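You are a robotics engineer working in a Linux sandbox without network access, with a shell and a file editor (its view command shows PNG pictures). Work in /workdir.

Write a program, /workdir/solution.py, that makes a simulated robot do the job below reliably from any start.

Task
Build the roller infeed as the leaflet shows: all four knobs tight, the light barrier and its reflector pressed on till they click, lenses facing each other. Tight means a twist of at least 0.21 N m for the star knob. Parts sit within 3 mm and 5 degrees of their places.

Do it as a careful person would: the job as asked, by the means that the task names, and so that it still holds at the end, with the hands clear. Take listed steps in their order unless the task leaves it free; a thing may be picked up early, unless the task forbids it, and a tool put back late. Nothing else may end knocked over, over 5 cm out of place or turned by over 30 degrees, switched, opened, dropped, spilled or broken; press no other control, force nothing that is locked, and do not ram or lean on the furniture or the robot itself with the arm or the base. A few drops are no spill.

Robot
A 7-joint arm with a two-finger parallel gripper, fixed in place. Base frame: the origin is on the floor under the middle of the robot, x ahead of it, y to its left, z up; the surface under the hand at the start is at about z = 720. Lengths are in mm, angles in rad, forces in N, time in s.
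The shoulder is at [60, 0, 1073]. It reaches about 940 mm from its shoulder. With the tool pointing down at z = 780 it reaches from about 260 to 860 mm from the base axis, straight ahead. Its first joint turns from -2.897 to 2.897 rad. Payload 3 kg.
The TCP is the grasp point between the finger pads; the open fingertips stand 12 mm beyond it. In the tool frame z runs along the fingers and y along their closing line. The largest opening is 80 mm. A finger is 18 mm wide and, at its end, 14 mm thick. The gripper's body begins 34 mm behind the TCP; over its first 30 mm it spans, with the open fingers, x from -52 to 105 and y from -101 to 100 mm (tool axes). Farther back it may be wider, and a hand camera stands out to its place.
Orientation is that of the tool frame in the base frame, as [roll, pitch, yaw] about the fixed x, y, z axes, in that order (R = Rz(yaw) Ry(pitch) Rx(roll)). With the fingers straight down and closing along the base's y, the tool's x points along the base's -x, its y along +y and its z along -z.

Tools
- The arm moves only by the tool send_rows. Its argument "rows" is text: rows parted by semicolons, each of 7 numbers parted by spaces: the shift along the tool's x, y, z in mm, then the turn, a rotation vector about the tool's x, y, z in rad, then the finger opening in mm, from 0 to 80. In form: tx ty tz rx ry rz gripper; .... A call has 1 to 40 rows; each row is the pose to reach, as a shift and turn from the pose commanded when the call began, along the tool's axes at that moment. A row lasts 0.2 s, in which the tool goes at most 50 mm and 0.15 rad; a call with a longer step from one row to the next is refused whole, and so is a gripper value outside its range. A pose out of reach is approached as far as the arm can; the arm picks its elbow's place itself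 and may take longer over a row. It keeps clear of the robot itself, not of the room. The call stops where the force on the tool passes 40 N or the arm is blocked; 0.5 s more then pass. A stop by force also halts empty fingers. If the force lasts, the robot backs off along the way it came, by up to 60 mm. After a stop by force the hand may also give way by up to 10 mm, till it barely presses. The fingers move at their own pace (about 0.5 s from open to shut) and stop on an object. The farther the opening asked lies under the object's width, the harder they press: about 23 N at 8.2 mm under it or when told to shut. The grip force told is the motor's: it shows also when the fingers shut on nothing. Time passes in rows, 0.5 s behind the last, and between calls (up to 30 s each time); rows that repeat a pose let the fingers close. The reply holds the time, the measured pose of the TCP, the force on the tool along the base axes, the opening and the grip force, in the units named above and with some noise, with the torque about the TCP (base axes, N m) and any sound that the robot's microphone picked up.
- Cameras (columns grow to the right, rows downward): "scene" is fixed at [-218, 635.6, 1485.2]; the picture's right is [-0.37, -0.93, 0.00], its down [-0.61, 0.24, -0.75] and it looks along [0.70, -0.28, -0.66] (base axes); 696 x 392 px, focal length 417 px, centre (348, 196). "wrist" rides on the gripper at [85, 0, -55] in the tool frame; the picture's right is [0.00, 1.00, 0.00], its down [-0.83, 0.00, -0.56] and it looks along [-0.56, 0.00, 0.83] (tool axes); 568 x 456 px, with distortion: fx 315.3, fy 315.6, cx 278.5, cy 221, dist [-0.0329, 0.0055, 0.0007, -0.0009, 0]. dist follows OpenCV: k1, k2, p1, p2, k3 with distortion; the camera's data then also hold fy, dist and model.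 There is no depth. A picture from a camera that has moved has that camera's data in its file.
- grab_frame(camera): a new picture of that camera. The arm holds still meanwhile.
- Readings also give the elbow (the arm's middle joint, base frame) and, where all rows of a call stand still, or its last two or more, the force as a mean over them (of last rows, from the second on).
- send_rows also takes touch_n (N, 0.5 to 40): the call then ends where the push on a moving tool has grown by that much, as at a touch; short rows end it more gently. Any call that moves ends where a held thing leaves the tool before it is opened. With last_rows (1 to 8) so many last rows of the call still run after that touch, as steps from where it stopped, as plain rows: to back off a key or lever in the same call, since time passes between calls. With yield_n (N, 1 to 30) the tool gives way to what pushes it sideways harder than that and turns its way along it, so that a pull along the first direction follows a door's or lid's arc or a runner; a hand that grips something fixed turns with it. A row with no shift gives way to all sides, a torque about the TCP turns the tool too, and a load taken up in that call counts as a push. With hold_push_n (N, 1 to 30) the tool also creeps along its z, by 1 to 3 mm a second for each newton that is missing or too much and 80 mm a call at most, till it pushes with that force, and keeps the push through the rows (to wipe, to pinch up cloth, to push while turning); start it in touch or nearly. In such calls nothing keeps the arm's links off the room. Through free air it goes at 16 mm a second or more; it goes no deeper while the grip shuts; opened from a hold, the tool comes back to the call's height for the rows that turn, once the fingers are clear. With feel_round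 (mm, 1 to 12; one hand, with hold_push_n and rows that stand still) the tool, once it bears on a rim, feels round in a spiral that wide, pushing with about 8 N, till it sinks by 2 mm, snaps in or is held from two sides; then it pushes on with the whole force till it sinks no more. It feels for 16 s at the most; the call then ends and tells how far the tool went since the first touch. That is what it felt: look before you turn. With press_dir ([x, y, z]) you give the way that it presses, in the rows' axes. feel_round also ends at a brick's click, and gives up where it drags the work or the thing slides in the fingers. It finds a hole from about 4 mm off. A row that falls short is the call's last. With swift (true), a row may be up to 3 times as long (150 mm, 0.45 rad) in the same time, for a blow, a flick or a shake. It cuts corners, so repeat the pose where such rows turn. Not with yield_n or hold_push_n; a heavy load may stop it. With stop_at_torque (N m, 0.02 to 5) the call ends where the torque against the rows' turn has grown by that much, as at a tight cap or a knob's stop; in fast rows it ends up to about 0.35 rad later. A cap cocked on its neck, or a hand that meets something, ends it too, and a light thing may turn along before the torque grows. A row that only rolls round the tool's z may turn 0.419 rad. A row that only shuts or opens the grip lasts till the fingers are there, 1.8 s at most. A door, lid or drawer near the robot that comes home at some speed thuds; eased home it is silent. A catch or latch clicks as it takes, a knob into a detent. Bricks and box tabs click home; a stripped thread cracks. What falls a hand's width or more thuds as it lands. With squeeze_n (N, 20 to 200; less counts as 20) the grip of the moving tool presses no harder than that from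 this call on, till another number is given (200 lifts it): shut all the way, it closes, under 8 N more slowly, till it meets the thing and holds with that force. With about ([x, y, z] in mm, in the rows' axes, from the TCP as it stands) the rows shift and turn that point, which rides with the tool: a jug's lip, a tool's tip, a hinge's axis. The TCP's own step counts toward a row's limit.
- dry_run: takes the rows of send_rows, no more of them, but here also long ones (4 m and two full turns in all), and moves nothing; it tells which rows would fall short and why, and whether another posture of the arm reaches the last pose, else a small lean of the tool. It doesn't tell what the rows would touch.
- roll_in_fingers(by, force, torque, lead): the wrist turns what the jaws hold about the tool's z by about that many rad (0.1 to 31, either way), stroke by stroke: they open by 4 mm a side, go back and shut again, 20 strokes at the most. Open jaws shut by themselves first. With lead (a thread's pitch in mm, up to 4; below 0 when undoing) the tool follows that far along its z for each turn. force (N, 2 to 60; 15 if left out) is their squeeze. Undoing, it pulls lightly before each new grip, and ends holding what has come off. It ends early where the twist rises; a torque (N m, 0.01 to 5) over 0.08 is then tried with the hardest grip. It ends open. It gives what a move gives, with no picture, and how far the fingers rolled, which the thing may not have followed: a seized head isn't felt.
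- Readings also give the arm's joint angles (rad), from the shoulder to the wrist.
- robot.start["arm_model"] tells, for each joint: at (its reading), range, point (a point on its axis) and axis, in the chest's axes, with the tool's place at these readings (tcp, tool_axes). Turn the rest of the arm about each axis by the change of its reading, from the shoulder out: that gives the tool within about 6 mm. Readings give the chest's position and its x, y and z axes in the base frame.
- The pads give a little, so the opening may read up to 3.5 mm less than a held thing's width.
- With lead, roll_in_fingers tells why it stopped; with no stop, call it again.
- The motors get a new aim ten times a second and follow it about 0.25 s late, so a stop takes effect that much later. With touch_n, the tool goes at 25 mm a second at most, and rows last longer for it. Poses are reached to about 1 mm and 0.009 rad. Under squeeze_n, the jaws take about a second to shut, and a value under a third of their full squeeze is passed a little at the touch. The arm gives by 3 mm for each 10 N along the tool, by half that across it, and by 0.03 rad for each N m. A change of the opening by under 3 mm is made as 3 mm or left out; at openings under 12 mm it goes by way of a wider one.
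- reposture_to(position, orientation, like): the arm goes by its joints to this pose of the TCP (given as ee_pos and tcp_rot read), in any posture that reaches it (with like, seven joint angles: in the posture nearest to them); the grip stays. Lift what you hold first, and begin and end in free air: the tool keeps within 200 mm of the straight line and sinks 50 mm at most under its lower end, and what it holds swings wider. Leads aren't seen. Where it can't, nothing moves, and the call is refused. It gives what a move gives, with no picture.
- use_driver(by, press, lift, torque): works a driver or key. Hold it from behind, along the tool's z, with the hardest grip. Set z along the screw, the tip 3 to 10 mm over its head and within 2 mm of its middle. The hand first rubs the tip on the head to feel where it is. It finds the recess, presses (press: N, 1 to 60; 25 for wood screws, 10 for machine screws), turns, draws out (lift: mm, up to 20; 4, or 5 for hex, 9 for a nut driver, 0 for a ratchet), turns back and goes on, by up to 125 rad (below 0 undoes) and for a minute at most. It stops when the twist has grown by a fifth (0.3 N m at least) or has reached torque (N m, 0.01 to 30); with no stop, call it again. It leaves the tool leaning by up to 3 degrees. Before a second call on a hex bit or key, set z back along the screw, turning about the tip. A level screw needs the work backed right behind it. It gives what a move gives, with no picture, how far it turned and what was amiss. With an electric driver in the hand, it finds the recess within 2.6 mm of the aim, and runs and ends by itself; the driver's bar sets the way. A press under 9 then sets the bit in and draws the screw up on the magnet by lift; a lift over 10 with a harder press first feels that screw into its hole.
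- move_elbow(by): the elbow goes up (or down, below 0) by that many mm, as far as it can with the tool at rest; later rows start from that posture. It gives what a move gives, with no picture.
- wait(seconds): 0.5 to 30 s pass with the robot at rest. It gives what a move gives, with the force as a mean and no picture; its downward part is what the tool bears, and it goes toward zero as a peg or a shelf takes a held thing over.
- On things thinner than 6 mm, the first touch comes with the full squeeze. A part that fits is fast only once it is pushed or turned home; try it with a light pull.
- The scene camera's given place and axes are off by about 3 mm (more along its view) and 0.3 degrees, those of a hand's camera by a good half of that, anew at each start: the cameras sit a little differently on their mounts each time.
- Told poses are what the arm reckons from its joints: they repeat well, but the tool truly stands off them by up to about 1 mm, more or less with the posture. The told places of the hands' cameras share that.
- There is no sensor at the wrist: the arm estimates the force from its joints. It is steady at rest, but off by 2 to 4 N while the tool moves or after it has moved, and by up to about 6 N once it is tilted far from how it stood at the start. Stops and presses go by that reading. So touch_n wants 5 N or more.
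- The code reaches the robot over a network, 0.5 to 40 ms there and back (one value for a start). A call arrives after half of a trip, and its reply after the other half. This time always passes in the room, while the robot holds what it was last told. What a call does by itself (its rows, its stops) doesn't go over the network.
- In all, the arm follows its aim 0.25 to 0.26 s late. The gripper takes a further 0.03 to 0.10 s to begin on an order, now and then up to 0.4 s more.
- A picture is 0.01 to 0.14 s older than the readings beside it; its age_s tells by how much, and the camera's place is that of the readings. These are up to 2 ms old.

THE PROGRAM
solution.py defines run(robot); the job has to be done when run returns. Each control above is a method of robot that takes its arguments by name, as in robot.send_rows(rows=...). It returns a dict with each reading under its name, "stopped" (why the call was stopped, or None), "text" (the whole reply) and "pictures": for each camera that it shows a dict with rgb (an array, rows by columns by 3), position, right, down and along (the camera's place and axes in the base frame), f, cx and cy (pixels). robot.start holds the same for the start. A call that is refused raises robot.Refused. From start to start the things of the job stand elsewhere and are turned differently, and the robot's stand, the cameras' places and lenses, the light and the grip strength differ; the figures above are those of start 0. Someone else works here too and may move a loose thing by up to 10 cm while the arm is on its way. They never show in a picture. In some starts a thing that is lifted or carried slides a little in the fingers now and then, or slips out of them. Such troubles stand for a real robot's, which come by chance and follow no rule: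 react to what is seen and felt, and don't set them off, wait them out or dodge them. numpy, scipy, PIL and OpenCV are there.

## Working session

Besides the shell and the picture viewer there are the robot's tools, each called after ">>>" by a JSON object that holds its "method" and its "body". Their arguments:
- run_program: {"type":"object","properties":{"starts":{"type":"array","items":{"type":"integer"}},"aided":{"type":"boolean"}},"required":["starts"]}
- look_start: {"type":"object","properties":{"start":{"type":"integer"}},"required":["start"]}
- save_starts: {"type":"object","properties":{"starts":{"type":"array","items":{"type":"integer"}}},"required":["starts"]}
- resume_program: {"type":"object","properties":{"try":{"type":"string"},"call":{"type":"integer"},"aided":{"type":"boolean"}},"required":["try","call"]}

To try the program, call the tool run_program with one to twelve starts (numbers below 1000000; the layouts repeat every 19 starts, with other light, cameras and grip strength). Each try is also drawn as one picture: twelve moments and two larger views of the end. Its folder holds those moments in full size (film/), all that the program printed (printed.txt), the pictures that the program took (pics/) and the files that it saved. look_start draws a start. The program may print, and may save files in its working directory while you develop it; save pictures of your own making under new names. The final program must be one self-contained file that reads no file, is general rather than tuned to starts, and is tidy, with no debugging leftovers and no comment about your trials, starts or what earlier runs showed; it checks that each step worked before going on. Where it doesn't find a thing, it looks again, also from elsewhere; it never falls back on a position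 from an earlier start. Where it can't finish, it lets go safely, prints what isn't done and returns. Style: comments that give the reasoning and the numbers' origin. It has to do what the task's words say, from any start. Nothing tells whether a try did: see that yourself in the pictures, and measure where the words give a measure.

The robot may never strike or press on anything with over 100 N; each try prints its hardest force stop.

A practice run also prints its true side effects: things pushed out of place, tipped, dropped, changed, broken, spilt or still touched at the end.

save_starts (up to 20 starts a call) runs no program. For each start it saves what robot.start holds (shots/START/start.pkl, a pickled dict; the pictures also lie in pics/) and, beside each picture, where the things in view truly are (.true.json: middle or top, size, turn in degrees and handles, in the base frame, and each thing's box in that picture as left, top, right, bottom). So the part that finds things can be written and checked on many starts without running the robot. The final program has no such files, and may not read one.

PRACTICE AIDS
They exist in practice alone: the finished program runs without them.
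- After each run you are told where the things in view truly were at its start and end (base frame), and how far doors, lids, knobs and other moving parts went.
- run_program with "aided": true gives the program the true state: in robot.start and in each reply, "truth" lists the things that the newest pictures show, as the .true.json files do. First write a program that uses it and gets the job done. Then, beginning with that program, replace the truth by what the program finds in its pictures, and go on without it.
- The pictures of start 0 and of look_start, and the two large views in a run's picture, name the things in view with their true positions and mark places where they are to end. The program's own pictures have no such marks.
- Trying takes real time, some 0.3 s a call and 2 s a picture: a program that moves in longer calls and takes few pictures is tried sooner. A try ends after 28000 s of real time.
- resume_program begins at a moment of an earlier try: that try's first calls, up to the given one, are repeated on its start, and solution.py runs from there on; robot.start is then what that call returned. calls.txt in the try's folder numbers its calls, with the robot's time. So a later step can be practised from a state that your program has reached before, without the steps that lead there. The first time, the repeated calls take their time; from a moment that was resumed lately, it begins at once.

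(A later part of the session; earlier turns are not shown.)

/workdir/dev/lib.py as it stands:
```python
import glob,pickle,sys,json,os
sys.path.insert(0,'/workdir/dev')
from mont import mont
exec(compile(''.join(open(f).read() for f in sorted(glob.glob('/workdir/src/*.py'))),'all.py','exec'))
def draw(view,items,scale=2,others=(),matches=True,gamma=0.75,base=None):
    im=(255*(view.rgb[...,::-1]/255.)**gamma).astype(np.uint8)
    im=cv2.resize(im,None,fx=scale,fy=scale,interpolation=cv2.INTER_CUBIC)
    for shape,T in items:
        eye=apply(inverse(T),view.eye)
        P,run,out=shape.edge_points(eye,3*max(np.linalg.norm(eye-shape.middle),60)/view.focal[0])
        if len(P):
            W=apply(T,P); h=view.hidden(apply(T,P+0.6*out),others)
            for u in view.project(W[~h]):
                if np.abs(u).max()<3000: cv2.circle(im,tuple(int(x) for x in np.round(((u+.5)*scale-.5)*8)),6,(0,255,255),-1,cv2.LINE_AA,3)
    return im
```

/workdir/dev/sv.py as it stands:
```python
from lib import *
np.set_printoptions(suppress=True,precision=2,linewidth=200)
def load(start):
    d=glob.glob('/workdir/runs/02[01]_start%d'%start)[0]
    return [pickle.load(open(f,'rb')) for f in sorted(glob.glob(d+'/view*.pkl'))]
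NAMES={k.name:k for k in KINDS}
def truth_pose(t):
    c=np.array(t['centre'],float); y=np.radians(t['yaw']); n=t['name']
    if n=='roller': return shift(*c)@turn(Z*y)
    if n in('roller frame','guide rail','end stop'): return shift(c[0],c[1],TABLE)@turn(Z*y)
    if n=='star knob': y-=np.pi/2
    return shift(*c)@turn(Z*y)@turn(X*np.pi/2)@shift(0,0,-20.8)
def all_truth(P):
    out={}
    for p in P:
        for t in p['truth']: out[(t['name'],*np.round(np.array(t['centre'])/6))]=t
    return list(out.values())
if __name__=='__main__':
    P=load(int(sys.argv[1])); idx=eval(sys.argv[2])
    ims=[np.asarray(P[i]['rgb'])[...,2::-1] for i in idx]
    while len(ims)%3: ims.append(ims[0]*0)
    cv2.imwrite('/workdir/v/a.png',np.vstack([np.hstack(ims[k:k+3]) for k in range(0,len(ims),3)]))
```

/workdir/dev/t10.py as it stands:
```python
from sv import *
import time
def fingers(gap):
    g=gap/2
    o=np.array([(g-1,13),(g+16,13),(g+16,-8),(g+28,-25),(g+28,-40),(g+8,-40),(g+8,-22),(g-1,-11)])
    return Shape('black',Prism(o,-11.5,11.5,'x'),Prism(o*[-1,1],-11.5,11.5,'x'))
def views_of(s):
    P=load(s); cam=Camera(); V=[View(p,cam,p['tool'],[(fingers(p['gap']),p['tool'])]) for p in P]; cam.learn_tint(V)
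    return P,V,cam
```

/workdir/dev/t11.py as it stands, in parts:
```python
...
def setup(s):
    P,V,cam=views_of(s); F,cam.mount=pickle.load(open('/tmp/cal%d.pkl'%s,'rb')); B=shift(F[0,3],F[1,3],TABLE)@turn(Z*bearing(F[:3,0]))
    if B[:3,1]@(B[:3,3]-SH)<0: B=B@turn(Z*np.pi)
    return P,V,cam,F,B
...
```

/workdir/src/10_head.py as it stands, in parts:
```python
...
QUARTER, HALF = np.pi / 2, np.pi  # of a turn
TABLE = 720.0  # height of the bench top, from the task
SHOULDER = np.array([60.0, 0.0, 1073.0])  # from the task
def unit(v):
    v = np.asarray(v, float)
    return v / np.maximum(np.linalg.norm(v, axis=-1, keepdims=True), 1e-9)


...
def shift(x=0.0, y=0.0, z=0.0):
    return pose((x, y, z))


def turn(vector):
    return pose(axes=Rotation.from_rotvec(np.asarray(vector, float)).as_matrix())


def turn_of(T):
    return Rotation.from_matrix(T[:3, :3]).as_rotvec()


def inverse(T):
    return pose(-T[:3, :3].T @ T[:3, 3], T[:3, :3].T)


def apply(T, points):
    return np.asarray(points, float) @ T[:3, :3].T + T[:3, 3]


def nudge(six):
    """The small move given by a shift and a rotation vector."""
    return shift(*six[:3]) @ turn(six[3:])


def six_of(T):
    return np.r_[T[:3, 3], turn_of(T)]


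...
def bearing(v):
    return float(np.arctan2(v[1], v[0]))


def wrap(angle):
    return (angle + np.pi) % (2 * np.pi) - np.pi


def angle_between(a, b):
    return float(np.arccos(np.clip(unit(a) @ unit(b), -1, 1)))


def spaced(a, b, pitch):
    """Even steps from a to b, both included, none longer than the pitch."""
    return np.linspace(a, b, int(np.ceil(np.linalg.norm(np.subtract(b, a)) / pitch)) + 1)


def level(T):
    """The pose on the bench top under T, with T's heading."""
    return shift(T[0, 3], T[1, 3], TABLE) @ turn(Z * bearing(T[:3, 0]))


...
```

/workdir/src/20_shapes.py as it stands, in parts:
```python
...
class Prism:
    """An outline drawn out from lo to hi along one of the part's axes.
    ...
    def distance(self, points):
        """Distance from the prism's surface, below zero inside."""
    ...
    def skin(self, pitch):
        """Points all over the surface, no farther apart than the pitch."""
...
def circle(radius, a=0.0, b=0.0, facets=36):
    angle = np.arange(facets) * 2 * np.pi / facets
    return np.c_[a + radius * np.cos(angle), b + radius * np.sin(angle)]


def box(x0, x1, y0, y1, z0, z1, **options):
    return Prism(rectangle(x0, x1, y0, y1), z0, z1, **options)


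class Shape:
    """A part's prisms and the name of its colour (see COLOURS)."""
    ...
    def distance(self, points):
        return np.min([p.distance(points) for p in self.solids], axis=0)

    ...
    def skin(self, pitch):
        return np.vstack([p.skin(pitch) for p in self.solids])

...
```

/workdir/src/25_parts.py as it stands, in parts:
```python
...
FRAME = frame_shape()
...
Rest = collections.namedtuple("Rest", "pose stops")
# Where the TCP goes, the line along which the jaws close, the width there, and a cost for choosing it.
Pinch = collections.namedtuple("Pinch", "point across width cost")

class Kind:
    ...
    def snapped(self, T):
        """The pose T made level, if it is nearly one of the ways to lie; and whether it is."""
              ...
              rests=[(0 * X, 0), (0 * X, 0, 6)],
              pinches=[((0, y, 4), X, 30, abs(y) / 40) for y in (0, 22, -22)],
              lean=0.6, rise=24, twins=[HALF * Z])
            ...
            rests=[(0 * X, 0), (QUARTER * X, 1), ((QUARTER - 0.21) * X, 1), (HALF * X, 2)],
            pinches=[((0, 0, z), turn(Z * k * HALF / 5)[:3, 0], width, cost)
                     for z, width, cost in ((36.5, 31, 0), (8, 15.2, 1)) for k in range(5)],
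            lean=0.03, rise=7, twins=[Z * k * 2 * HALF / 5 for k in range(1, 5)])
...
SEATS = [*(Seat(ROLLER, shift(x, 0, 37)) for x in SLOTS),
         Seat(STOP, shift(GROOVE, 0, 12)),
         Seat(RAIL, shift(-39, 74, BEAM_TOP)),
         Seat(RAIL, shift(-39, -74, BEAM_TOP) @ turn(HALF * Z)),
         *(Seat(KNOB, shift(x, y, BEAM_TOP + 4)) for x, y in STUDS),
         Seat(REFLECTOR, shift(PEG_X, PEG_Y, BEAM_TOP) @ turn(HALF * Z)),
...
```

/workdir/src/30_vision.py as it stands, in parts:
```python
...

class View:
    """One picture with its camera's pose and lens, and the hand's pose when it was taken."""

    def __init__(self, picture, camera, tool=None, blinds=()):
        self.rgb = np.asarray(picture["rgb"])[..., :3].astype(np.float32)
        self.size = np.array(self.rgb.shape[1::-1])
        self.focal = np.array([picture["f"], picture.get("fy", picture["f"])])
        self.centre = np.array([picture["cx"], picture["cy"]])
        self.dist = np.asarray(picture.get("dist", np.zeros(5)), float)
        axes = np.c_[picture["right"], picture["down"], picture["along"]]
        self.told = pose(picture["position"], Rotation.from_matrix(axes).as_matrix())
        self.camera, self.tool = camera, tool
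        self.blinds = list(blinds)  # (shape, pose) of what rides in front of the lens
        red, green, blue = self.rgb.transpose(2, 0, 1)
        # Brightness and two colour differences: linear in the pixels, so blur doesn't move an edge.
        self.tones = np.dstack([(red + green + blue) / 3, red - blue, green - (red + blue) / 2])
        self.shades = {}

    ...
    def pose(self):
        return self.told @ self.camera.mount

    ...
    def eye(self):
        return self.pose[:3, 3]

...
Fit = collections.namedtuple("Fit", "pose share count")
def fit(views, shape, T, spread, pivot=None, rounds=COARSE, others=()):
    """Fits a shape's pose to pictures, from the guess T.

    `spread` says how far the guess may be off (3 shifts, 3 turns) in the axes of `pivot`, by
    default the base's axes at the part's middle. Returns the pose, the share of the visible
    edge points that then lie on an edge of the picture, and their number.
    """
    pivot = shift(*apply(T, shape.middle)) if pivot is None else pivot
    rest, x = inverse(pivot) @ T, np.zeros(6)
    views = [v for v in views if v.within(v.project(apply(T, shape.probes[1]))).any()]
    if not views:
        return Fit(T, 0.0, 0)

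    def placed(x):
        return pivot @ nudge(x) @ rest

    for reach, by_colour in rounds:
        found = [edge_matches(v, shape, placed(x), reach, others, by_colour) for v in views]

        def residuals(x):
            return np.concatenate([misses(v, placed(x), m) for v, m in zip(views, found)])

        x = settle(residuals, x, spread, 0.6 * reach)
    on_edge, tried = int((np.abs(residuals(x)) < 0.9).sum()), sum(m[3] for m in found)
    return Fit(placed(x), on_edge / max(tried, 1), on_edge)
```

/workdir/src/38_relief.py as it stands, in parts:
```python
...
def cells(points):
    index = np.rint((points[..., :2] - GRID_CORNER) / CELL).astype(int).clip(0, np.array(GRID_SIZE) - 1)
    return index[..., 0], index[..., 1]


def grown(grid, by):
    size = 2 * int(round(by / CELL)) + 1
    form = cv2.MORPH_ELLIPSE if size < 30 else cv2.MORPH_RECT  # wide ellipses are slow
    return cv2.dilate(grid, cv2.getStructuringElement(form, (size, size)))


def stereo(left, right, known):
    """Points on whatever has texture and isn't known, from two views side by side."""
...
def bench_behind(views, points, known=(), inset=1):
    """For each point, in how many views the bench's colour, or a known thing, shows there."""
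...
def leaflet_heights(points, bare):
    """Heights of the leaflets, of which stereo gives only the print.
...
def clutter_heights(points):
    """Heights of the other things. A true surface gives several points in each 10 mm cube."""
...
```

```bash
cd /workdir; cat > src/40_arm.py <<'EOF'
# ---------------------------------------------------------------------------
# The hand and the arm.
# ---------------------------------------------------------------------------

class Setback(Exception):
    """A step went wrong in a way that a new look and a new try may mend."""


@functools.cache
def fingers(gap, margin=0):
    """Both fingers in the tool's axes, fattened by a margin. They flare toward the body."""
    inner, outer, half = gap / 2 - margin / 2, gap / 2 + 14 + margin, 9.5 + margin
    side = np.array([(inner, 12.5), (outer, 12.5), (outer, -8), (outer + 12, -25), (outer + 12, -40),
                     (inner + 8, -40), (inner + 8, -22), (inner, -11)])
    return Shape("black", Prism(side, -half, half, "x"), Prism(side * [-1, 1], -half, half, "x"))


# The body, its plug, the camera on its bracket, and the arm's last link. The outer sizes are the
# task's; the rest is measured from the hand's outline in the scene camera.
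BODY = Shape("metal", box(-22, 22, -101, 101, -60, -34), box(-32, 32, -101, 101, -100, -50),
             box(-52, -22, -17, 17, -84, -48),
             Prism([(-84, 20), (-64, 20), (-64, 75), (-52, 97), (-72, 109), (-88, 90)], -26, 26, "y"),
             Prism(circle(55, facets=12), -260, -100))
LINK_RADIUS = 60.0  # of the wrist and the forearm
# Headings are counted from the radial direction. The last joint is at mid-range at this one.
MID_HEADING = 0.785


def down(heading, lean=0.0):
    """The tool pointing down with its camera behind it, then leaned toward the heading."""
    return turn(Z * heading) @ turn(-Y * lean) @ pose(axes=np.diag([-1.0, 1, -1]))


def radial(point):
    return bearing(np.asarray(point)[:3] - SHOULDER)


def polar(T):
    """A tool pose as radius, bearing, height, tilt (two) and heading.

    Straight lines in these numbers go round the robot, and never through the last joint's stop.
    """
    way = radial(T[:3, 3])
    local = turn(-Z * way) @ pose(axes=T[:3, :3])
    tilt = unit(np.cross(-Z, local[:3, 2])) * angle_between(-Z, local[:3, 2])
    heading = wrap(bearing(-(turn(-tilt) @ local)[:3, 0]) - MID_HEADING) + MID_HEADING
    return np.array([np.linalg.norm((T[:3, 3] - SHOULDER)[:2]), way, T[2, 3], *tilt[:2], heading])


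def from_polar(numbers):
    radius, way, height, tilt_x, tilt_y, heading = numbers
    return (shift(*SHOULDER[:2], height) @ turn(Z * way) @ shift(radius) @ turn([tilt_x, tilt_y, 0])
            @ down(heading))


def sweep(start, goal, mm, rad):
    """Poses from start to goal, both included, about so far apart."""
    a, b = polar(start), polar(goal)
    step = b - a
    length = np.linalg.norm([step[0], step[1] * max(a[0], b[0]), step[2]])
    count = int(max(length / mm, (np.linalg.norm(step[3:]) + abs(step[1])) / rad)) + 1
    return [from_polar(numbers) for numbers in np.linspace(a, b, count + 1)]


def divided(poses, mm, rad):
    """The way through these poses in even rows of at most that length, without the first pose."""
    steps = [six_of(inverse(a) @ b) for a, b in zip(poses, poses[1:])]
    ends = np.cumsum([0, *(max(np.linalg.norm(s[:3]) / mm, np.linalg.norm(s[3:]) / rad, 1e-6) for s in steps)])
    rows = []
    for at in spaced(0, ends[-1], 1)[1:]:
        k = min(np.searchsorted(ends, at), len(steps)) - 1
        rows.append(poses[k] @ nudge(steps[k] * (at - ends[k]) / (ends[k + 1] - ends[k])))
    return rows


class Linkage:
    """The arm's joints, to tell beforehand where a way leads them."""

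    def __init__(self, start):
        model = start["arm_model"]
        chest = pose(start["chest position"], np.transpose(start["chest axes"]))
        self.points, self.axes = apply(chest, model["point"]), unit(model["axis"]) @ chest[:3, :3].T
        self.at, self.range = np.array(model["at"]), np.array(model["range"])
        self.range[3, 0] = 0.47  # the elbow is stretched here, as its links are cranked
        self.tool = chest @ pose(model["tcp"], Rotation.from_matrix(np.transpose(model["tool_axes"])).as_matrix())

    def place(self, joints):
        """The tool's pose, and a point on each joint's axis and its direction."""
        T, lines = np.eye(4), []
        turns = Rotation.from_rotvec(self.axes * (joints - self.at)[:, None]).as_matrix()
        for turned, point, axis in zip(turns, self.points, self.axes):
            lines.append((apply(T, point), T[:3, :3] @ axis))
            T = T @ pose(point - turned @ point, turned)
        return T @ self.tool, *map(np.array, zip(*lines))

    def track(self, joints, poses, margin):
        """The joints at the last pose, or None if one comes within the margin of its limit.

        Like the robot, it takes the least change of the joints for each step.
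        """
        for goal in [*poses, poses[-1], poses[-1]]:
            tool, points, axes = self.place(joints)
            J = np.c_[np.cross(axes, tool[:3, 3] - points) / 1000, axes].T
            miss = np.r_[(goal[:3, 3] - tool[:3, 3]) / 1000, turn_of(goal @ inverse(tool))]
            joints = joints + J.T @ np.linalg.solve(J @ J.T + 1e-5 * np.eye(6), miss)
            if (joints < self.range[:, 0] + margin).any() or (joints > self.range[:, 1] - margin).any():
                return None
        return joints if np.linalg.norm(miss) < 0.002 else None

    def posture(self, tool):
        """The joints for this pose with the elbow up, or None if the arm can't keep it with ease."""
        joints = np.array([radial(tool[:3, 3]), 0.4, 0, 1.9, 0, HALF - 2.3, -polar(tool)[5]])
        return self.track(joints, sweep(self.place(joints)[0], tool, 60, 0.2), 0.15)

    def wrist(self, joints):
        """Middles of balls that cover the wrist, with its bulge to the left, and the forearm."""
        _, points, axes = self.place(joints)
        return np.r_[[points[5] + 65 * axes[5]], np.linspace(points[5], points[3], 6)]


class Arm:
    """Moves the robot through poses, and keeps its last readings."""

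    def __init__(self, robot):
        self.robot, self.linkage = robot, Linkage(robot.start)
        self.note(robot.start)
        self.aim, self.opening = self.tool, 80.0
        self.camera = inverse(self.tool) @ told_pose(robot.start["pictures"]["wrist"])

    def note(self, reply):
        self.reply, self.gap, self.joints = reply, reply["finger_gap"], np.array(reply["joint angles"])
        self.tool = pose(reply["ee_pos"], Rotation.from_euler("xyz", reply["tcp_rot"]).as_matrix())

    def do(self, control, **arguments):
        """A control after which the robot aims at where it stands. Returns the reply's text."""
        self.note(control(**arguments))
        self.aim = self.tool
        return self.reply["text"]

    def follow(self, poses, **options):
        """One row for each pose. Returns whether a touch that was asked for ended them."""
        for first in range(0, len(poses), 40):
            batch = poses[first:first + 40]
            rows = ";".join(" ".join(f"{n:.4f}" for n in (*six_of(inverse(self.aim) @ T), self.opening))
                            for T in batch)
            text = self.do(self.robot.send_rows, rows=rows, **options)
            stopped = self.reply["stopped"] or ""
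            if "left the tool" in stopped:
                raise Setback("the part slipped out of the fingers")
            if "as was asked" in stopped:
                return True
            if "hold_push_n" not in options:
                if stopped or "out of reach" in text:
                    raise Setback(stopped or "out of reach")
                self.aim = batch[-1]
        return False

    def line(self, goal, mm=20, **options):
        """Straight to a pose. The last row is repeated, as the arm follows late."""
        return self.follow([*divided([self.aim, goal], mm, 0.13), goal], **options)

    def set_jaws(self, opening, **options):
        self.opening = opening
        self.follow([self.aim] * 3, **options)

    def reaches(self, poses):
        return self.linkage.track(self.joints, poses, 0.04) is not None

    def raise_elbow(self):
        self.do(self.robot.move_elbow, by=200)


EOF
python - <<'EOF'
p='/workdir/src/30_vision.py'; s=open(p).read()
s=s.replace('''class View:
    """One picture''','''def told_pose(picture):
    """The camera's pose as the robot tells it; its axes come rounded."""
    axes = np.c_[picture["right"], picture["down"], picture["along"]]
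    return pose(picture["position"], Rotation.from_matrix(axes).as_matrix())


class View:
    """One picture''')
s=s.replace('''        axes = np.c_[picture["right"], picture["down"], picture["along"]]
        self.told = pose(picture["position"], Rotation.from_matrix(axes).as_matrix())
        self.camera, self.tool = camera, tool
''','''        self.told, self.camera, self.tool = told_pose(picture), camera, tool
''')
s=s.replace("    return Fit(placed(x), on_edge / max(tried, 1), on_edge)\n","    return Fit(placed(x), on_edge / max(tried, 1), on_edge)\n\n\n").rstrip('\n')+'\n\n\n'
open(p,'w').write(s)
p='/workdir/src/25_parts.py'; s=open(p).read()
s=s.replace('''# Where the TCP goes, the line along which the jaws close, the width there, and a cost for choosing it.
Pinch = collections.namedtuple("Pinch", "point across width cost")''','''# The middle between the pads, the line along which the jaws close, the width there, a cost for
# choosing it, and how far the TCP stays short of that middle at least.
Pinch = collections.namedtuple("Pinch", "point across width cost short", defaults=[0])''')
s=s.replace("pinches=[((0, y, 4), X, 30, abs(y) / 40) for y in (0, 22, -22)],","pinches=[((0, y, 0), X, 30, abs(y) / 30, 4) for y in (0, 22, -22)],")
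s=s.replace('''            pinches=[((0, 0, z), turn(Z * k * HALF / 5)[:3, 0], width, cost)
                     for z, width, cost in ((36.5, 31, 0), (8, 15.2, 1)) for k in range(5)],''','''            pinches=[((0, 0, z), turn(Z * k * HALF / 5)[:3, 0], width, cost, short)
                     for z, width, cost, short in ((35, 31, 0, 4), (8, 15.2, 1, 0)) for k in range(5)],''')
open(p,'w').write(s)
EOF
cat > src/45_plan.py <<'EOF'
# ---------------------------------------------------------------------------
# Planning: where the hand has room, how to hold a part, and where to set it down for a new hold.
# ---------------------------------------------------------------------------

class Relief:
    """The heights of the fixed things and of some (shape, pose), and the room that they leave."""

    def __init__(self, fixed, things, linkage):
        self.linkage, self.tight = linkage, fixed.copy()
        for shape, T in things:
            points = apply(T, shape.skin(1.4))
            np.maximum.at(self.tight, cells(points), points[:, 2] - TABLE)
        self.roomy, self.wide = grown(self.tight, 8), grown(self.tight, LINK_RADIUS)

    @staticmethod
    def room(heights, points):
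        return (points[:, 2] - TABLE - heights[cells(points)]).min()

    def body_room(self, tool):
        return self.room(self.roomy, apply(tool, BODY.skin(10)))

    def finger_room(self, tool, gap, margin):
        return self.room(self.tight, apply(tool, fingers(round(gap), margin).skin(3)))

    def admits(self, tool):
        """Whether the arm reaches this pose, with room for all but the fingers."""
        joints = self.linkage.posture(tool) if self.body_room(tool) > 5 else None
        return joints is not None and self.room(self.wide, self.linkage.wrist(joints)) > LINK_RADIUS

    def way(self, start, goal, gap, load):
        """Poses from start to goal, raised over what lies between. `load` is held: points in the tool's axes."""
        points = np.vstack([BODY.skin(10), fingers(round(gap), 2).skin(6), load])
        poses = sweep(start, goal, 10, 0.06)
        need = np.array([15 - self.room(self.roomy, apply(T, points)) for T in poses]).clip(0)
        apart = np.abs(np.subtract.outer(*[np.arange(len(poses))] * 2))
        lift = (need - 8 * (apart - 3).clip(0)).max(1)  # ramps, level for 3 steps since rows cut corners
        return [start, *(shift(z=up) @ T for up, T in zip(lift, poses)), goal]


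Hold = collections.namedtuple("Hold", "pose width cost")  # the tool's pose in the part's axes
# One carry: the openings to take the part and to let it go, and its pose then.
Move = collections.namedtuple("Move", "hold take goal leave seated")
HOVER = 35.0  # the hand comes and goes along its z for this far
# How much wider than the part the jaws open, and the margin asked for round the fingers then.
# The last is for the rollers, whose gaps are barely wider than a finger.
SLACKS = ((16, 2), (10, 0), (6, -3))
MOST_LEAN = 1.1  # beyond it the hand's plug comes down on the bench


@functools.cache
def holds_of(kind):
    """Every pinch, from both sides, at every 15 degrees about its closing line, and at every depth."""
    holds = []
    for pinch, side, step in itertools.product(kind.pinches, (1, -1), range(24)):
        y, z = side * pinch.across, X if abs(pinch.across[2]) > 0.9 else -Z
        T = pose(pinch.point, np.c_[np.cross(y, z), y, z]) @ turn(Y * step * HALF / 12)
        holds += [Hold(T @ shift(z=-short), pinch.width, pinch.cost + short / 8)
                  for short in range(pinch.short, 13, 2)]
    return holds


@functools.cache
def clears_part(kind, index):
    """Whether the open hand keeps off the part that it is to hold."""
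    hold = holds_of(kind)[index]
    points = apply(inverse(hold.pose), kind.shape.skin(6))
    return min(BODY.distance(points).min() - 3, fingers(round(hold.width) + 5).distance(points).min()) > 0


class Planner:
    """Finds the next carry that brings one part nearer to its seat."""

    def __init__(self, kind, relief, spots, seats):
        self.kind, self.relief, self.spots, self.seats = kind, relief, spots, seats
        self.holds = holds_of(kind)
        self.poses = np.array([hold.pose for hold in self.holds])

    def costs(self, T, most_lean):
        """For each hold, what it costs with the part at T; infinite where the bench is in the way."""
        tools = T @ self.poses
        up, height = tools[:, 2, :3], tools[:, 2, 3] - TABLE
        lean, slant = np.arccos(-up[:, 2].clip(-1, 1)), np.abs(up[:, 1])
        tips = height + 12.5 * up[:, 2] - 9 * np.abs(up[:, 0]) - 30 * slant
        body = height + (up @ BODY.corners.T).min(1)
        fine = (lean < most_lean) & (slant < 0.5) & (tips > 2.4) & (body > 6)
        return np.where(fine, [hold.cost / 2 for hold in self.holds] + 1.5 * lean + 3 * slant, np.inf)

    def opening(self, T, hold):
        """The widest opening with which the hand can come to the part at T, or None."""
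        tool = T @ hold.pose
        back = tool @ shift(z=-HOVER)
        for slack, margin in SLACKS:
            gap = min(hold.width + slack, 80)
            if min(self.relief.finger_room(U, gap, margin) for U in (tool, back)) > 0.5:
                return gap if self.relief.body_room(back) > 5 and self.relief.admits(tool) else None
        return None

    def options(self, T, goals, most_lean):
        """(hold, opening, goal) for the holds that can take the part at T, the cheapest first."""
        costs = self.costs(T, MOST_LEAN) + np.array([self.costs(goal, most_lean) for goal in goals])
        openings = {}
        for flat in np.argsort(costs, axis=None, kind="stable")[:np.isfinite(costs).sum()]:
            k, index = divmod(flat, len(self.holds))
            if index not in openings:
                openings[index] = clears_part(self.kind, index) and self.opening(T, self.holds[index])
            if openings[index]:
                yield self.holds[index], openings[index], goals[k]

    def stopovers(self, T, rest, hold):
        """Poses on free spots in which the part rests that way: the nearest and least turned first."""
        yaw = bearing((T @ hold.pose)[:3, 1]) - bearing((rest @ hold.pose)[:3, 1])
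        near = self.spots[np.argsort(np.linalg.norm(self.spots - T[:2, 3], axis=1))[:40]]
        for spot, swing in itertools.product(near, sorted(np.radians(np.arange(-150, 181, 30)), key=abs)):
            U = shift(*spot, TABLE) @ turn(Z * (yaw + swing)) @ rest
            if not self.relief.roomy[cells(apply(U, self.kind.shape.skin(6)))].any():
                yield U

    def plan(self, T, stops):
        """The first carry of a way to the seat with so many stopovers, or None."""
        if stops == 0:
            for hold, take, goal in self.options(T, self.seats, self.kind.lean):
                if leave := self.opening(goal, hold):
                    return Move(hold, take, goal, leave, True)
            return None
        rests = {tuple((rest.pose @ twin)[2].round(2)): shift(z=TABLE) @ rest.pose @ twin
                 for rest in self.kind.rests if rest.stops < stops for twin in self.kind.twins}
        for hold, take, rest in itertools.islice(self.options(T, list(rests.values()), MOST_LEAN), 8):
            free = ((U, self.opening(U, hold)) for U in self.stopovers(T, shift(z=-TABLE) @ rest, hold))
            for goal, leave in itertools.islice(((U, gap) for U, gap in free if gap), 24):
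                if self.plan(goal, stops - 1):
                    return Move(hold, take, goal, leave, False)
        return None


EOF
cd dev; cat > t22.py <<'EOF'
from t11 import *
start=pickle.load(open('/workdir/shots/0/start.pkl','rb')); link=Linkage(start)
def fixed_of(s,P,V,F,known):
    S=V[0:8:2]+V[8:12]
    pts=np.vstack([stereo(V[k],V[k+1],known) for k in (0,2,4,6)]); pts=pts[pts[:,2]>TABLE+15]
    pts=pts[bench_behind(S,pts,known,3)==0]
    floor=np.dstack([GRID,np.full(GRID_SIZE,TABLE)]).reshape(-1,3)
    bare=(bench_behind(S,floor)>0).reshape(GRID_SIZE)
    L=leaflet_heights(pts,bare); C=clutter_heights(pts); C[grown(L,70)>0]=0
    return np.maximum(grown(L,6),C),bare
for s in eval(sys.argv[1]):
    P,V,cam,F,B=setup(s); tr=all_truth(P); F=level(F)
    loose=[(NAMES[t['name']],NAMES[t['name']].snapped(truth_pose(t))[0]) for t in tr if t['name'] in NAMES]
    fixed,bare=fixed_of(s,P,V,F,[(FRAME,F)]+[(k.shape,T) for k,T in loose])
    ok=grown((~bare).astype(np.uint8),26)==0; spots=GRID[::15,::15][ok[::15,::15]]
    done=[]; out=[]; t0=time.time()
    for seat in SEATS:
        kind=seat.kind; G=F@seat.pose; o=kind.name[-4:]+':'
        for it in range(4):
            mv=None
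            for stops in range(3):
                for i in sorted([i for i,p in enumerate(loose) if p[0] is kind],key=lambda i:np.linalg.norm(loose[i][1][:3,3]-G[:3,3])):
                    rel=Relief(fixed,[(FRAME,F)]+done+[(k.shape,T) for j,(k,T) in enumerate(loose) if j!=i],link)
                    mv=Planner(kind,rel,spots,[G@t for t in kind.twins]).plan(loose[i][1],stops)
                    if mv: break
                if mv: break
            if not mv: o+='FAIL'; break
            lean=lambda T:np.degrees(angle_between((T@mv.hold.pose)[:3,2],-Z))
            if not(mv.seated and lean(loose[i][1])<1): o+='[%d %.0f>%.0f d%.0f]'%(stops,lean(loose[i][1]),lean(mv.goal),np.linalg.norm(mv.goal[:2,3]-loose[i][1][:2,3]))
            else: o+='%.0f/%.0f'%(mv.take-mv.hold.width,mv.leave-mv.hold.width)
            if mv.seated: loose.pop(i); break
            loose[i]=(kind,mv.goal)
        done.append((kind.shape,G)); out.append(o)
    print(s,'%.0fs'%(time.time()-t0),*out,flush=True)
EOF
sed -i 's/^def fingers(gap):/def fingers0(gap):/; s/\[(fingers(p\[.gap.\]),/[(fingers(round(p["gap"]),2),/' t10.py; timeout 500 python t22.py 'range(20,29)' > /tmp/a1 & timeout 500 python t22.py 'range(29,39)' > /tmp/a2; wait; cat /tmp/a1 /tmp/a2
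```

```text
20 5s ller:16/16 ller:6/6 ller:6/6 ller:6/6 ller:6/6 ller:16/6 stop:16/16 rail:16/16 rail:[0 15>15 d208] knob:[1 30>60 d36]16/16 knob:[1 30>60 d27]16/16 knob:[2 0>0 d44][1 30>60 d13]16/16 knob:FAIL ctor:[2 0>0 d51][1 30>60 d21]16/16 rier:[1 30>60 d42]16/10
21 8s ller:6/16 ller:6/6 ller:16/6 ller:16/6 ller:FAIL ller:FAIL stop:16/16 rail:16/16 rail:16/16 knob:[1 30>60 d37]16/16 knob:[1 30>60 d42]16/16 knob:[1 30>60 d59]16/16 knob:[2 0>0 d52][1 45>45 d21]16/16 ctor:[1 30>60 d33]16/10 rier:FAIL
22 2s ller:6/16 ller:16/6 ller:6/6 ller:10/6 ller:6/6 ller:16/6 stop:16/16 rail:16/16 rail:[0 15>15 d185] knob:[1 30>60 d48]16/16 knob:[1 45>45 d31]16/16 knob:[1 45>45 d47]16/16 knob:[1 30>60 d33]16/16 ctor:[2 0>0 d122][1 30>60 d21]16/16 rier:[1 30>60 d46]16/16
23 6s ller:6/16 ller:6/6 ller:[0 15>15 d241] ller:6/6 ller:10/6 ller:16/6 stop:16/16 rail:16/16 rail:16/16 knob:[1 45>45 d43]16/16 knob:[2 0>0 d54][1 30>60 d21]16/16 knob:[2 0>0 d48][1 45>45 d21]16/16 knob:FAIL ctor:[2 0>0 d62][1 30>60 d21]16/16 rier:[2 0>0 d57][1 30>60 d9]16/10
24 6s ller:10/16 ller:6/6 ller:6/6 ller:[0 15>15 d321] ller:16/6 ller:16/6 stop:16/16 rail:16/16 rail:16/16 knob:[2 0>0 d47][1 45>45 d12]16/16 knob:[2 0>0 d35][1 30>60 d21]16/16 knob:[2 0>0 d62][1 30>60 d12]16/16 knob:FAIL ctor:[2 0>0 d50][1 30>60 d12]16/10 rier:[1 30>60 d30]16/16
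25 8s ller:6/16 ller:6/6 ller:16/6 ller:16/6 ller:16/6 ller:16/6 stop:FAIL rail:16/16 rail:16/16 knob:[1 45>45 d54]16/16 knob:[1 45>45 d142]16/16 knob:[1 45>45 d30]16/16 knob:[1 30>60 d39]16/16 ctor:[2 0>0 d67][1 30>60 d15]16/16 rier:FAIL
26 6s ller:6/16 ller:6/6 ller:6/6 ller:[0 30>30 d324] ller:6/6 ller:16/6 stop:16/16 rail:16/16 rail:16/16 knob:[1 30>60 d42]16/16 knob:[2 15>15 d41][1 45>45 d16]16/16 knob:[2 15>3 d58][1 18>60 d50]16/16 knob:[2 0>0 d43][1 45>45 d21]16/16 ctor:[1 30>60 d50]16/10 rier:FAIL
27 4s ller:6/16 ller:6/6 ller:16/6 ller:6/6 ller:[0 30>30 d385] ller:16/6 stop:16/16 rail:16/16 rail:[0 15>15 d165] knob:[1 30>60 d64]16/16 knob:[2 0>0 d18][1 30>60 d61]16/16 knob:[2 0>0 d67][1 30>60 d21]16/16 knob:[2 0>0 d52][1 30>60 d12]16/16 ctor:FAIL rier:[1 30>60 d45]16/10
28 4s ller:6/16 ller:6/6 ller:6/6 ller:6/6 ller:6/6 ller:[0 15>15 d438] stop:[0 15>15 d189] rail:16/16 rail:16/16 knob:[1 30>60 d27]16/16 knob:[2 0>0 d46][1 45>45 d46]16/16 knob:[2 0>0 d57][1 30>60 d12]16/16 knob:[2 0>0 d44][1 30>60 d14]16/16 ctor:[1 30>60 d42]16/16 rier:[1 30>60 d42]16/10
29 5s ller:6/16 ller:6/6 ller:6/6 ller:6/6 ller:16/6 ller:16/6 stop:16/16 rail:16/16 rail:16/16 knob:[1 30>60 d44]16/16 knob:[1 30>60 d33]16/16 knob:[2 0>0 d73][1 30>60 d21]16/16 knob:FAIL ctor:[1 30>60 d37]16/10 rier:[2 0>0 d47][1 30>60 d21]16/10
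30 8s ller:6/16 ller:6/6 ller:6/6 ller:6/6 ller:16/6 ller:FAIL stop:16/16 rail:16/16 rail:16/16 knob:[1 30>60 d31]16/16 knob:[1 30>60 d64]16/16 knob:[1 30>60 d55]16/16 knob:[2 0>0 d45][1 30>60 d13]16/16 ctor:[1 30>60 d45]16/10 rier:FAIL
31 4s ller:6/16 ller:16/6 ller:6/6 ller:6/6 ller:6/6 ller:16/6 stop:16/16 rail:16/16 rail:16/16 knob:[1 45>45 d52]16/16 knob:[2 0>0 d41][1 30>60 d15]16/16 knob:[2 0>0 d52][1 30>60 d21]16/16 knob:FAIL ctor:[2 0>0 d27][1 30>60 d21]16/10 rier:[1 30>60 d77]16/16
32 6s ller:6/16 ller:6/6 ller:6/6 ller:16/6 ller:[0 15>15 d386] ller:FAIL stop:16/16 rail:10/16 rail:16/16 knob:[1 30>60 d37]16/16 knob:[2 0>0 d29][1 30>60 d42]16/16 knob:[2 0>0 d35][1 45>45 d21]16/16 knob:[2 0>0 d57][1 45>45 d9]16/16 ctor:FAIL rier:[1 30>60 d35]16/16
33 5s ller:6/16 ller:6/6 ller:16/6 ller:6/6 ller:6/6 ller:16/6 stop:16/16 rail:16/16 rail:16/16 knob:[1 45>45 d47]16/16 knob:[1 45>45 d59]16/16 knob:FAIL knob:FAIL ctor:[1 30>60 d75]16/16 rier:[2 0>0 d56][1 30>60 d21]16/16
34 5s ller:16/16 ller:6/6 ller:6/6 ller:6/6 ller:16/6 ller:FAIL stop:16/16 rail:16/16 rail:16/16 knob:[1 30>60 d58]16/16 knob:[1 30>60 d35]16/16 knob:[2 0>0 d39][1 45>45 d21]16/16 knob:[2 0>0 d39][1 30>60 d21]16/16 ctor:[1 30>60 d44]16/10 rier:[2 0>0 d64][1 30>60 d15]16/10
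35 5s ller:6/16 ller:6/6 ller:6/6 ller:16/6 ller:16/6 ller:FAIL stop:16/16 rail:16/16 rail:16/16 knob:[1 45>45 d28]16/16 knob:[1 30>60 d46]16/16 knob:[2 0>0 d63][1 45>45 d21]16/16 knob:[2 0>0 d46][1 30>60 d9]16/16 ctor:[1 30>60 d37]16/10 rier:FAIL
36 4s ller:6/16 ller:6/6 ller:16/6 ller:6/6 ller:16/6 ller:FAIL stop:16/16 rail:10/16 rail:16/16 knob:[1 45>45 d33]16/16 knob:[1 30>60 d29]16/16 knob:[2 0>0 d57][1 30>60 d21]16/16 knob:[2 0>0 d48][1 45>45 d9]16/16 ctor:[2 0>0 d44][1 30>60 d21]16/10 rier:[2 0>0 d58][1 30>60 d14]16/16
37 9s ller:6/16 ller:6/6 ller:6/6 ller:6/6 ller:16/6 ller:FAIL stop:FAIL rail:16/16 rail:16/16 knob:[1 30>60 d25]16/16 knob:[1 45>45 d52]16/16 knob:[2 0>0 d38][1 45>45 d21]16/16 knob:FAIL ctor:[1 30>60 d39]16/10 rier:[2 0>0 d39][1 30>60 d19]16/16
38 11s ller:16/16 ller:6/6 ller:16/6 ller:6/6 ller:16/6 ller:FAIL stop:16/16 rail:16/16 rail:16/16 knob:[2 0>12 d94][1 33>45 d124]16/16 knob:[2 0>0 d43][1 30>60 d168]16/16 knob:[2 0>0 d46][1 45>45 d9]16/16 knob:FAIL ctor:[1 30>60 d48]16/10 rier:[2 0>0 d62][1 30>60 d71]16/10
```

```bash
cd /workdir/dev; python - <<'EOF'
s=open('sv.py').read()
a=s.index('def all_truth'); b=s.index("if __name__")
s=s[:a]+'''def all_truth(P):
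    out=[]
    for p in P:
        for t in p['truth']:
            if not any(u['name']==t['name'] and np.linalg.norm(np.subtract(u['centre'],t['centre']))<10 for u in out): out.append(t)
    return out
'''+s[b:]
open('sv.py','w').write(s)
s=open('t22.py').read()
s=s.replace("if not mv: o+='FAIL'; break","""if not mv:
                o+='FAIL'; pl=Planner(kind,rel,spots,[G@t for t in kind.twins]); T=loose[i][1]
                def why(T):
                    c=pl.costs(T,MOST_LEAN); r=[]
                    for k in np.argsort(c)[:60]:
                        h=pl.holds[k]; tool=T@h.pose; q=link.posture(tool)
                        if not clears_part(kind,k) or any(abs(tool[:3,:3]-u).max()<.01 for u,_ in r): continue
                        r.append((tool[:3,:3],'l%.0f b%.0f f%.0f w%s'%(np.degrees(angle_between(tool[:3,2],-Z)),rel.body_room(tool),rel.finger_room(tool,h.width+6,-3),'X' if q is None else '%.0f'%(rel.room(rel.wide,link.wrist(q))-60))))
                    return [x for _,x in r[:6]]
                print('   ',s,kind.name,len([p for p in loose if p[0] is kind]),'at',(inverse(B)@T)[:3,3],'r %.0f'%polar(T)[0],why(T),'seat',why(G)[:2])
                break""")
open('t22.py','w').write(s)
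EOF
timeout 500 python t22.py 'range(20,29)' > /tmp/a1 & timeout 500 python t22.py 'range(29,39)' > /tmp/a2; wait; grep -h '^  ' /tmp/a1 /tmp/a2
```

```text
    20 star knob 1 at [242.37  46.58  14.05] r 644 ['l0 b-25 f6 w88', 'l0 b-25 f6 wX', 'l15 b-25 f4 w95', 'l15 b-25 f4 wX', 'l15 b-32 f4 wX', 'l15 b-32 f4 w64'] seat ['l0 b46 f26 w236', 'l0 b46 f26 w236']
    21 roller 2 at [-262.38  175.61   15.  ] r 831 ['l0 b-164 f-73 wX', 'l0 b-164 f-73 wX', 'l15 b-161 f-74 wX', 'l15 b-170 f-74 wX', 'l15 b-170 f-74 wX', 'l15 b-161 f-74 wX'] seat ['l0 b23 f9 w131', 'l0 b23 f9 w131']
    21 roller 2 at [-262.38  175.61   15.  ] r 831 ['l0 b-164 f-73 wX', 'l0 b-164 f-73 wX', 'l15 b-161 f-74 wX', 'l15 b-170 f-74 wX', 'l15 b-170 f-74 wX', 'l15 b-161 f-74 wX'] seat ['l0 b23 f10 w131', 'l0 b23 f10 w131']
    21 light barrier 1 at [185.92 109.26   9.9 ] r 724 ['l0 b-88 f1 w71', 'l0 b-88 f1 w71', 'l15 b-103 f1 w94', 'l15 b-103 f1 w94', 'l15 b-73 f4 w41', 'l15 b-73 f4 w41'] seat ['l0 b22 f21 w139', 'l0 b22 f21 w139']
    23 star knob 1 at [220.62  40.84  14.05] r 643 ['l0 b-25 f6 wX', 'l0 b-25 f6 w88', 'l15 b-32 f4 wX', 'l15 b-32 f4 w62', 'l15 b-32 f4 w97', 'l15 b-32 f4 wX'] seat ['l0 b46 f26 w186', 'l0 b46 f26 w186']
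    24 star knob 1 at [ 120.09 -157.46   14.05] r 396 ['l0 b-25 f6 w165', 'l0 b-25 f6 w165', 'l15 b-27 f4 w140', 'l15 b-27 f4 w140', 'l15 b-27 f4 w151', 'l15 b-27 f4 wX'] seat ['l0 b46 f26 w186', 'l0 b46 f26 w186']
    25 end stop 1 at [284.28 225.57   0.  ] r 853 ['l0 b87 f40 wX', 'l0 b87 f40 wX', 'l15 b80 f39 wX', 'l15 b-14 f39 wX', 'l15 b78 f39 wX', 'l15 b-14 f39 wX'] seat ['l0 b47 f12 w155', 'l0 b47 f12 w155']
    25 light barrier 1 at [240.07 -64.47   9.9 ] r 571 ['l0 b-27 f3 w86', 'l0 b-27 f3 wX', 'l15 b-32 f4 w91', 'l15 b-32 f4 wX', 'l15 b-28 f4 w84', 'l15 b-28 f4 wX'] seat ['l0 b22 f21 w135', 'l0 b22 f21 w135']
    26 light barrier 1 at [236.54  59.33   9.9 ] r 770 ['l0 b-27 f3 w86', 'l0 b-27 f3 w86', 'l15 b-32 f4 wX', 'l15 b-32 f4 w59', 'l15 b-43 f4 wX', 'l15 b-43 f4 wX'] seat ['l0 b22 f21 w135', 'l0 b22 f21 w135']
    27 reflector 1 at [209.17 -24.96   7.8 ] r 585 ['l0 b-27 f3 w86', 'l0 b-27 f3 w86', 'l15 b-32 f4 w99', 'l15 b-32 f4 w99', 'l15 b-32 f4 wX', 'l15 b-32 f4 w52'] seat ['l0 b22 f21 w135', 'l0 b22 f21 wX']
    29 star knob 1 at [208.4  115.07  14.05] r 724 ['l0 b-39 f6 w73', 'l0 b-39 f6 wX', 'l15 b-44 f4 w71', 'l15 b-44 f4 wX', 'l15 b-44 f4 wX', 'l15 b-44 f4 w71'] seat ['l0 b46 f26 w144', 'l0 b46 f26 w144']
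    30 roller 1 at [-265.02  126.42   15.  ] r 815 ['l0 b-34 f6 wX', 'l0 b53 f6 wX', 'l15 b46 f5 wX', 'l15 b46 f5 wX', 'l15 b-85 f5 wX', 'l15 b44 f5 wX'] seat ['l0 b23 f10 w131', 'l0 b23 f10 w131']
    30 light barrier 1 at [192.89  88.48   9.9 ] r 763 ['l0 b-27 f3 wX', 'l0 b-27 f3 w75', 'l15 b-28 f4 wX', 'l15 b-28 f4 w75', 'l15 b-32 f4 wX', 'l15 b-32 f4 w70'] seat ['l0 b22 f21 w135', 'l0 b22 f21 w135']
    31 star knob 1 at [212.52  33.38  14.05] r 745 ['l0 b-25 f6 w88', 'l0 b-25 f6 w88', 'l15 b-32 f4 w58', 'l15 b-32 f4 w58', 'l15 b-32 f4 w102', 'l15 b-32 f4 w102'] seat ['l0 b46 f26 w186', 'l0 b46 f26 w186']
    32 roller 1 at [-256.63  166.87   15.  ] r 705 ['l0 b-111 f-23 w120', 'l0 b-111 f-23 wX', 'l15 b-125 f-22 w120', 'l15 b-99 f-23 wX', 'l15 b-99 f-23 w98', 'l15 b-125 f-22 wX'] seat ['l0 b23 f9 wX', 'l0 b23 f9 w131']
    32 reflector 1 at [231.7   41.14   7.8 ] r 654 ['l0 b-27 f3 w86', 'l0 b-27 f3 wX', 'l15 b-32 f4 w68', 'l15 b-32 f4 wX', 'l15 b-32 f4 wX', 'l15 b-32 f4 w75'] seat ['l0 b22 f21 w135', 'l0 b22 f21 w135']
    33 star knob 2 at [392.87 -31.25  14.05] r 675 ['l0 b52 f6 w-79', 'l0 b52 f6 w-79', 'l15 b45 f4 w-31', 'l15 b43 f4 w-31', 'l15 b45 f4 w-109', 'l15 b43 f4 w-109'] seat ['l0 b49 f26 w186', 'l0 b49 f26 w186']
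    33 star knob 2 at [392.87 -31.25  14.05] r 675 ['l0 b52 f6 w-79', 'l0 b52 f6 w-79', 'l15 b45 f4 w-31', 'l15 b43 f4 w-31', 'l15 b45 f4 w-109', 'l15 b43 f4 w-109'] seat ['l0 b46 f26 w186', 'l0 b46 f26 w186']
    34 roller 1 at [-245.11  104.06   15.  ] r 752 ['l0 b-32 f6 wX', 'l0 b-32 f6 w114', 'l15 b-22 f5 wX', 'l15 b-41 f5 wX', 'l15 b-41 f5 wX', 'l15 b-22 f5 w96'] seat ['l0 b23 f9 w131', 'l0 b23 f9 w131']
    35 roller 1 at [-263.74   88.85   21.  ] r 773 ['l0 b-42 f12 wX', 'l0 b-42 f12 w153', 'l15 b-36 f11 wX', 'l15 b-47 f11 wX', 'l15 b-47 f11 wX', 'l15 b-36 f11 w106'] seat ['l0 b10 f9 w131', 'l0 b10 f9 w131']
    35 light barrier 1 at [ 154.03 -139.81    9.9 ] r 532 ['l0 b-42 f3 w163', 'l0 b-42 f3 w163', 'l15 b-44 f4 w131', 'l15 b-44 f4 w131', 'l15 b-12 f4 w139', 'l15 b-12 f4 w139'] seat ['l0 b22 f21 w135', 'l0 b22 f21 w135']
    36 roller 1 at [-301.19  135.93   15.  ] r 776 ['l0 b-119 f6 w127', 'l0 b-119 f6 w127', 'l15 b-115 f5 wX', 'l15 b-122 f5 wX', 'l15 b-122 f5 w95', 'l15 b-115 f5 wX'] seat ['l0 b10 f9 w131', 'l0 b10 f9 w131']
    37 roller 1 at [-355.93  117.45   15.  ] r 825 ['l0 b8 f6 wX', 'l0 b8 f6 wX', 'l15 b2 f5 wX', 'l15 b8 f5 wX', 'l15 b8 f5 wX', 'l15 b2 f5 wX'] seat ['l0 b23 f10 w131', 'l0 b23 f10 w131']
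    37 end stop 1 at [297.79 140.35   0.  ] r 866 ['l0 b65 f40 wX', 'l0 b65 f40 wX', 'l15 b77 f39 wX', 'l15 b58 f39 wX', 'l15 b77 f39 wX', 'l15 b2 f39 wX'] seat ['l0 b47 f10 w155', 'l0 b47 f10 w155']
    37 star knob 1 at [241.24  54.63  14.05] r 765 ['l0 b-25 f6 w88', 'l0 b-25 f6 w88', 'l15 b-32 f4 w58', 'l15 b-32 f4 w58', 'l15 b-27 f4 w103', 'l15 b-27 f4 w103'] seat ['l0 b46 f26 w186', 'l0 b46 f26 w186']
    38 roller 1 at [-310.12  160.47   15.  ] r 833 ['l0 b-131 f6 wX', 'l0 b-131 f6 wX', 'l15 b-115 f5 wX', 'l15 b-147 f5 wX', 'l15 b-147 f5 wX', 'l15 b-115 f5 w137'] seat ['l0 b23 f9 w131', 'l0 b23 f9 w131']
    38 star knob 1 at [ 358.94 -124.57   14.05] r 683 ['l0 b-208 f6 w145', 'l0 b-208 f6 w145', 'l15 b-201 f4 w110', 'l15 b-201 f4 w110', 'l15 b-215 f4 w-82', 'l15 b-215 f4 w-82'] seat ['l0 b46 f26 w186', 'l0 b46 f26 w186']
```

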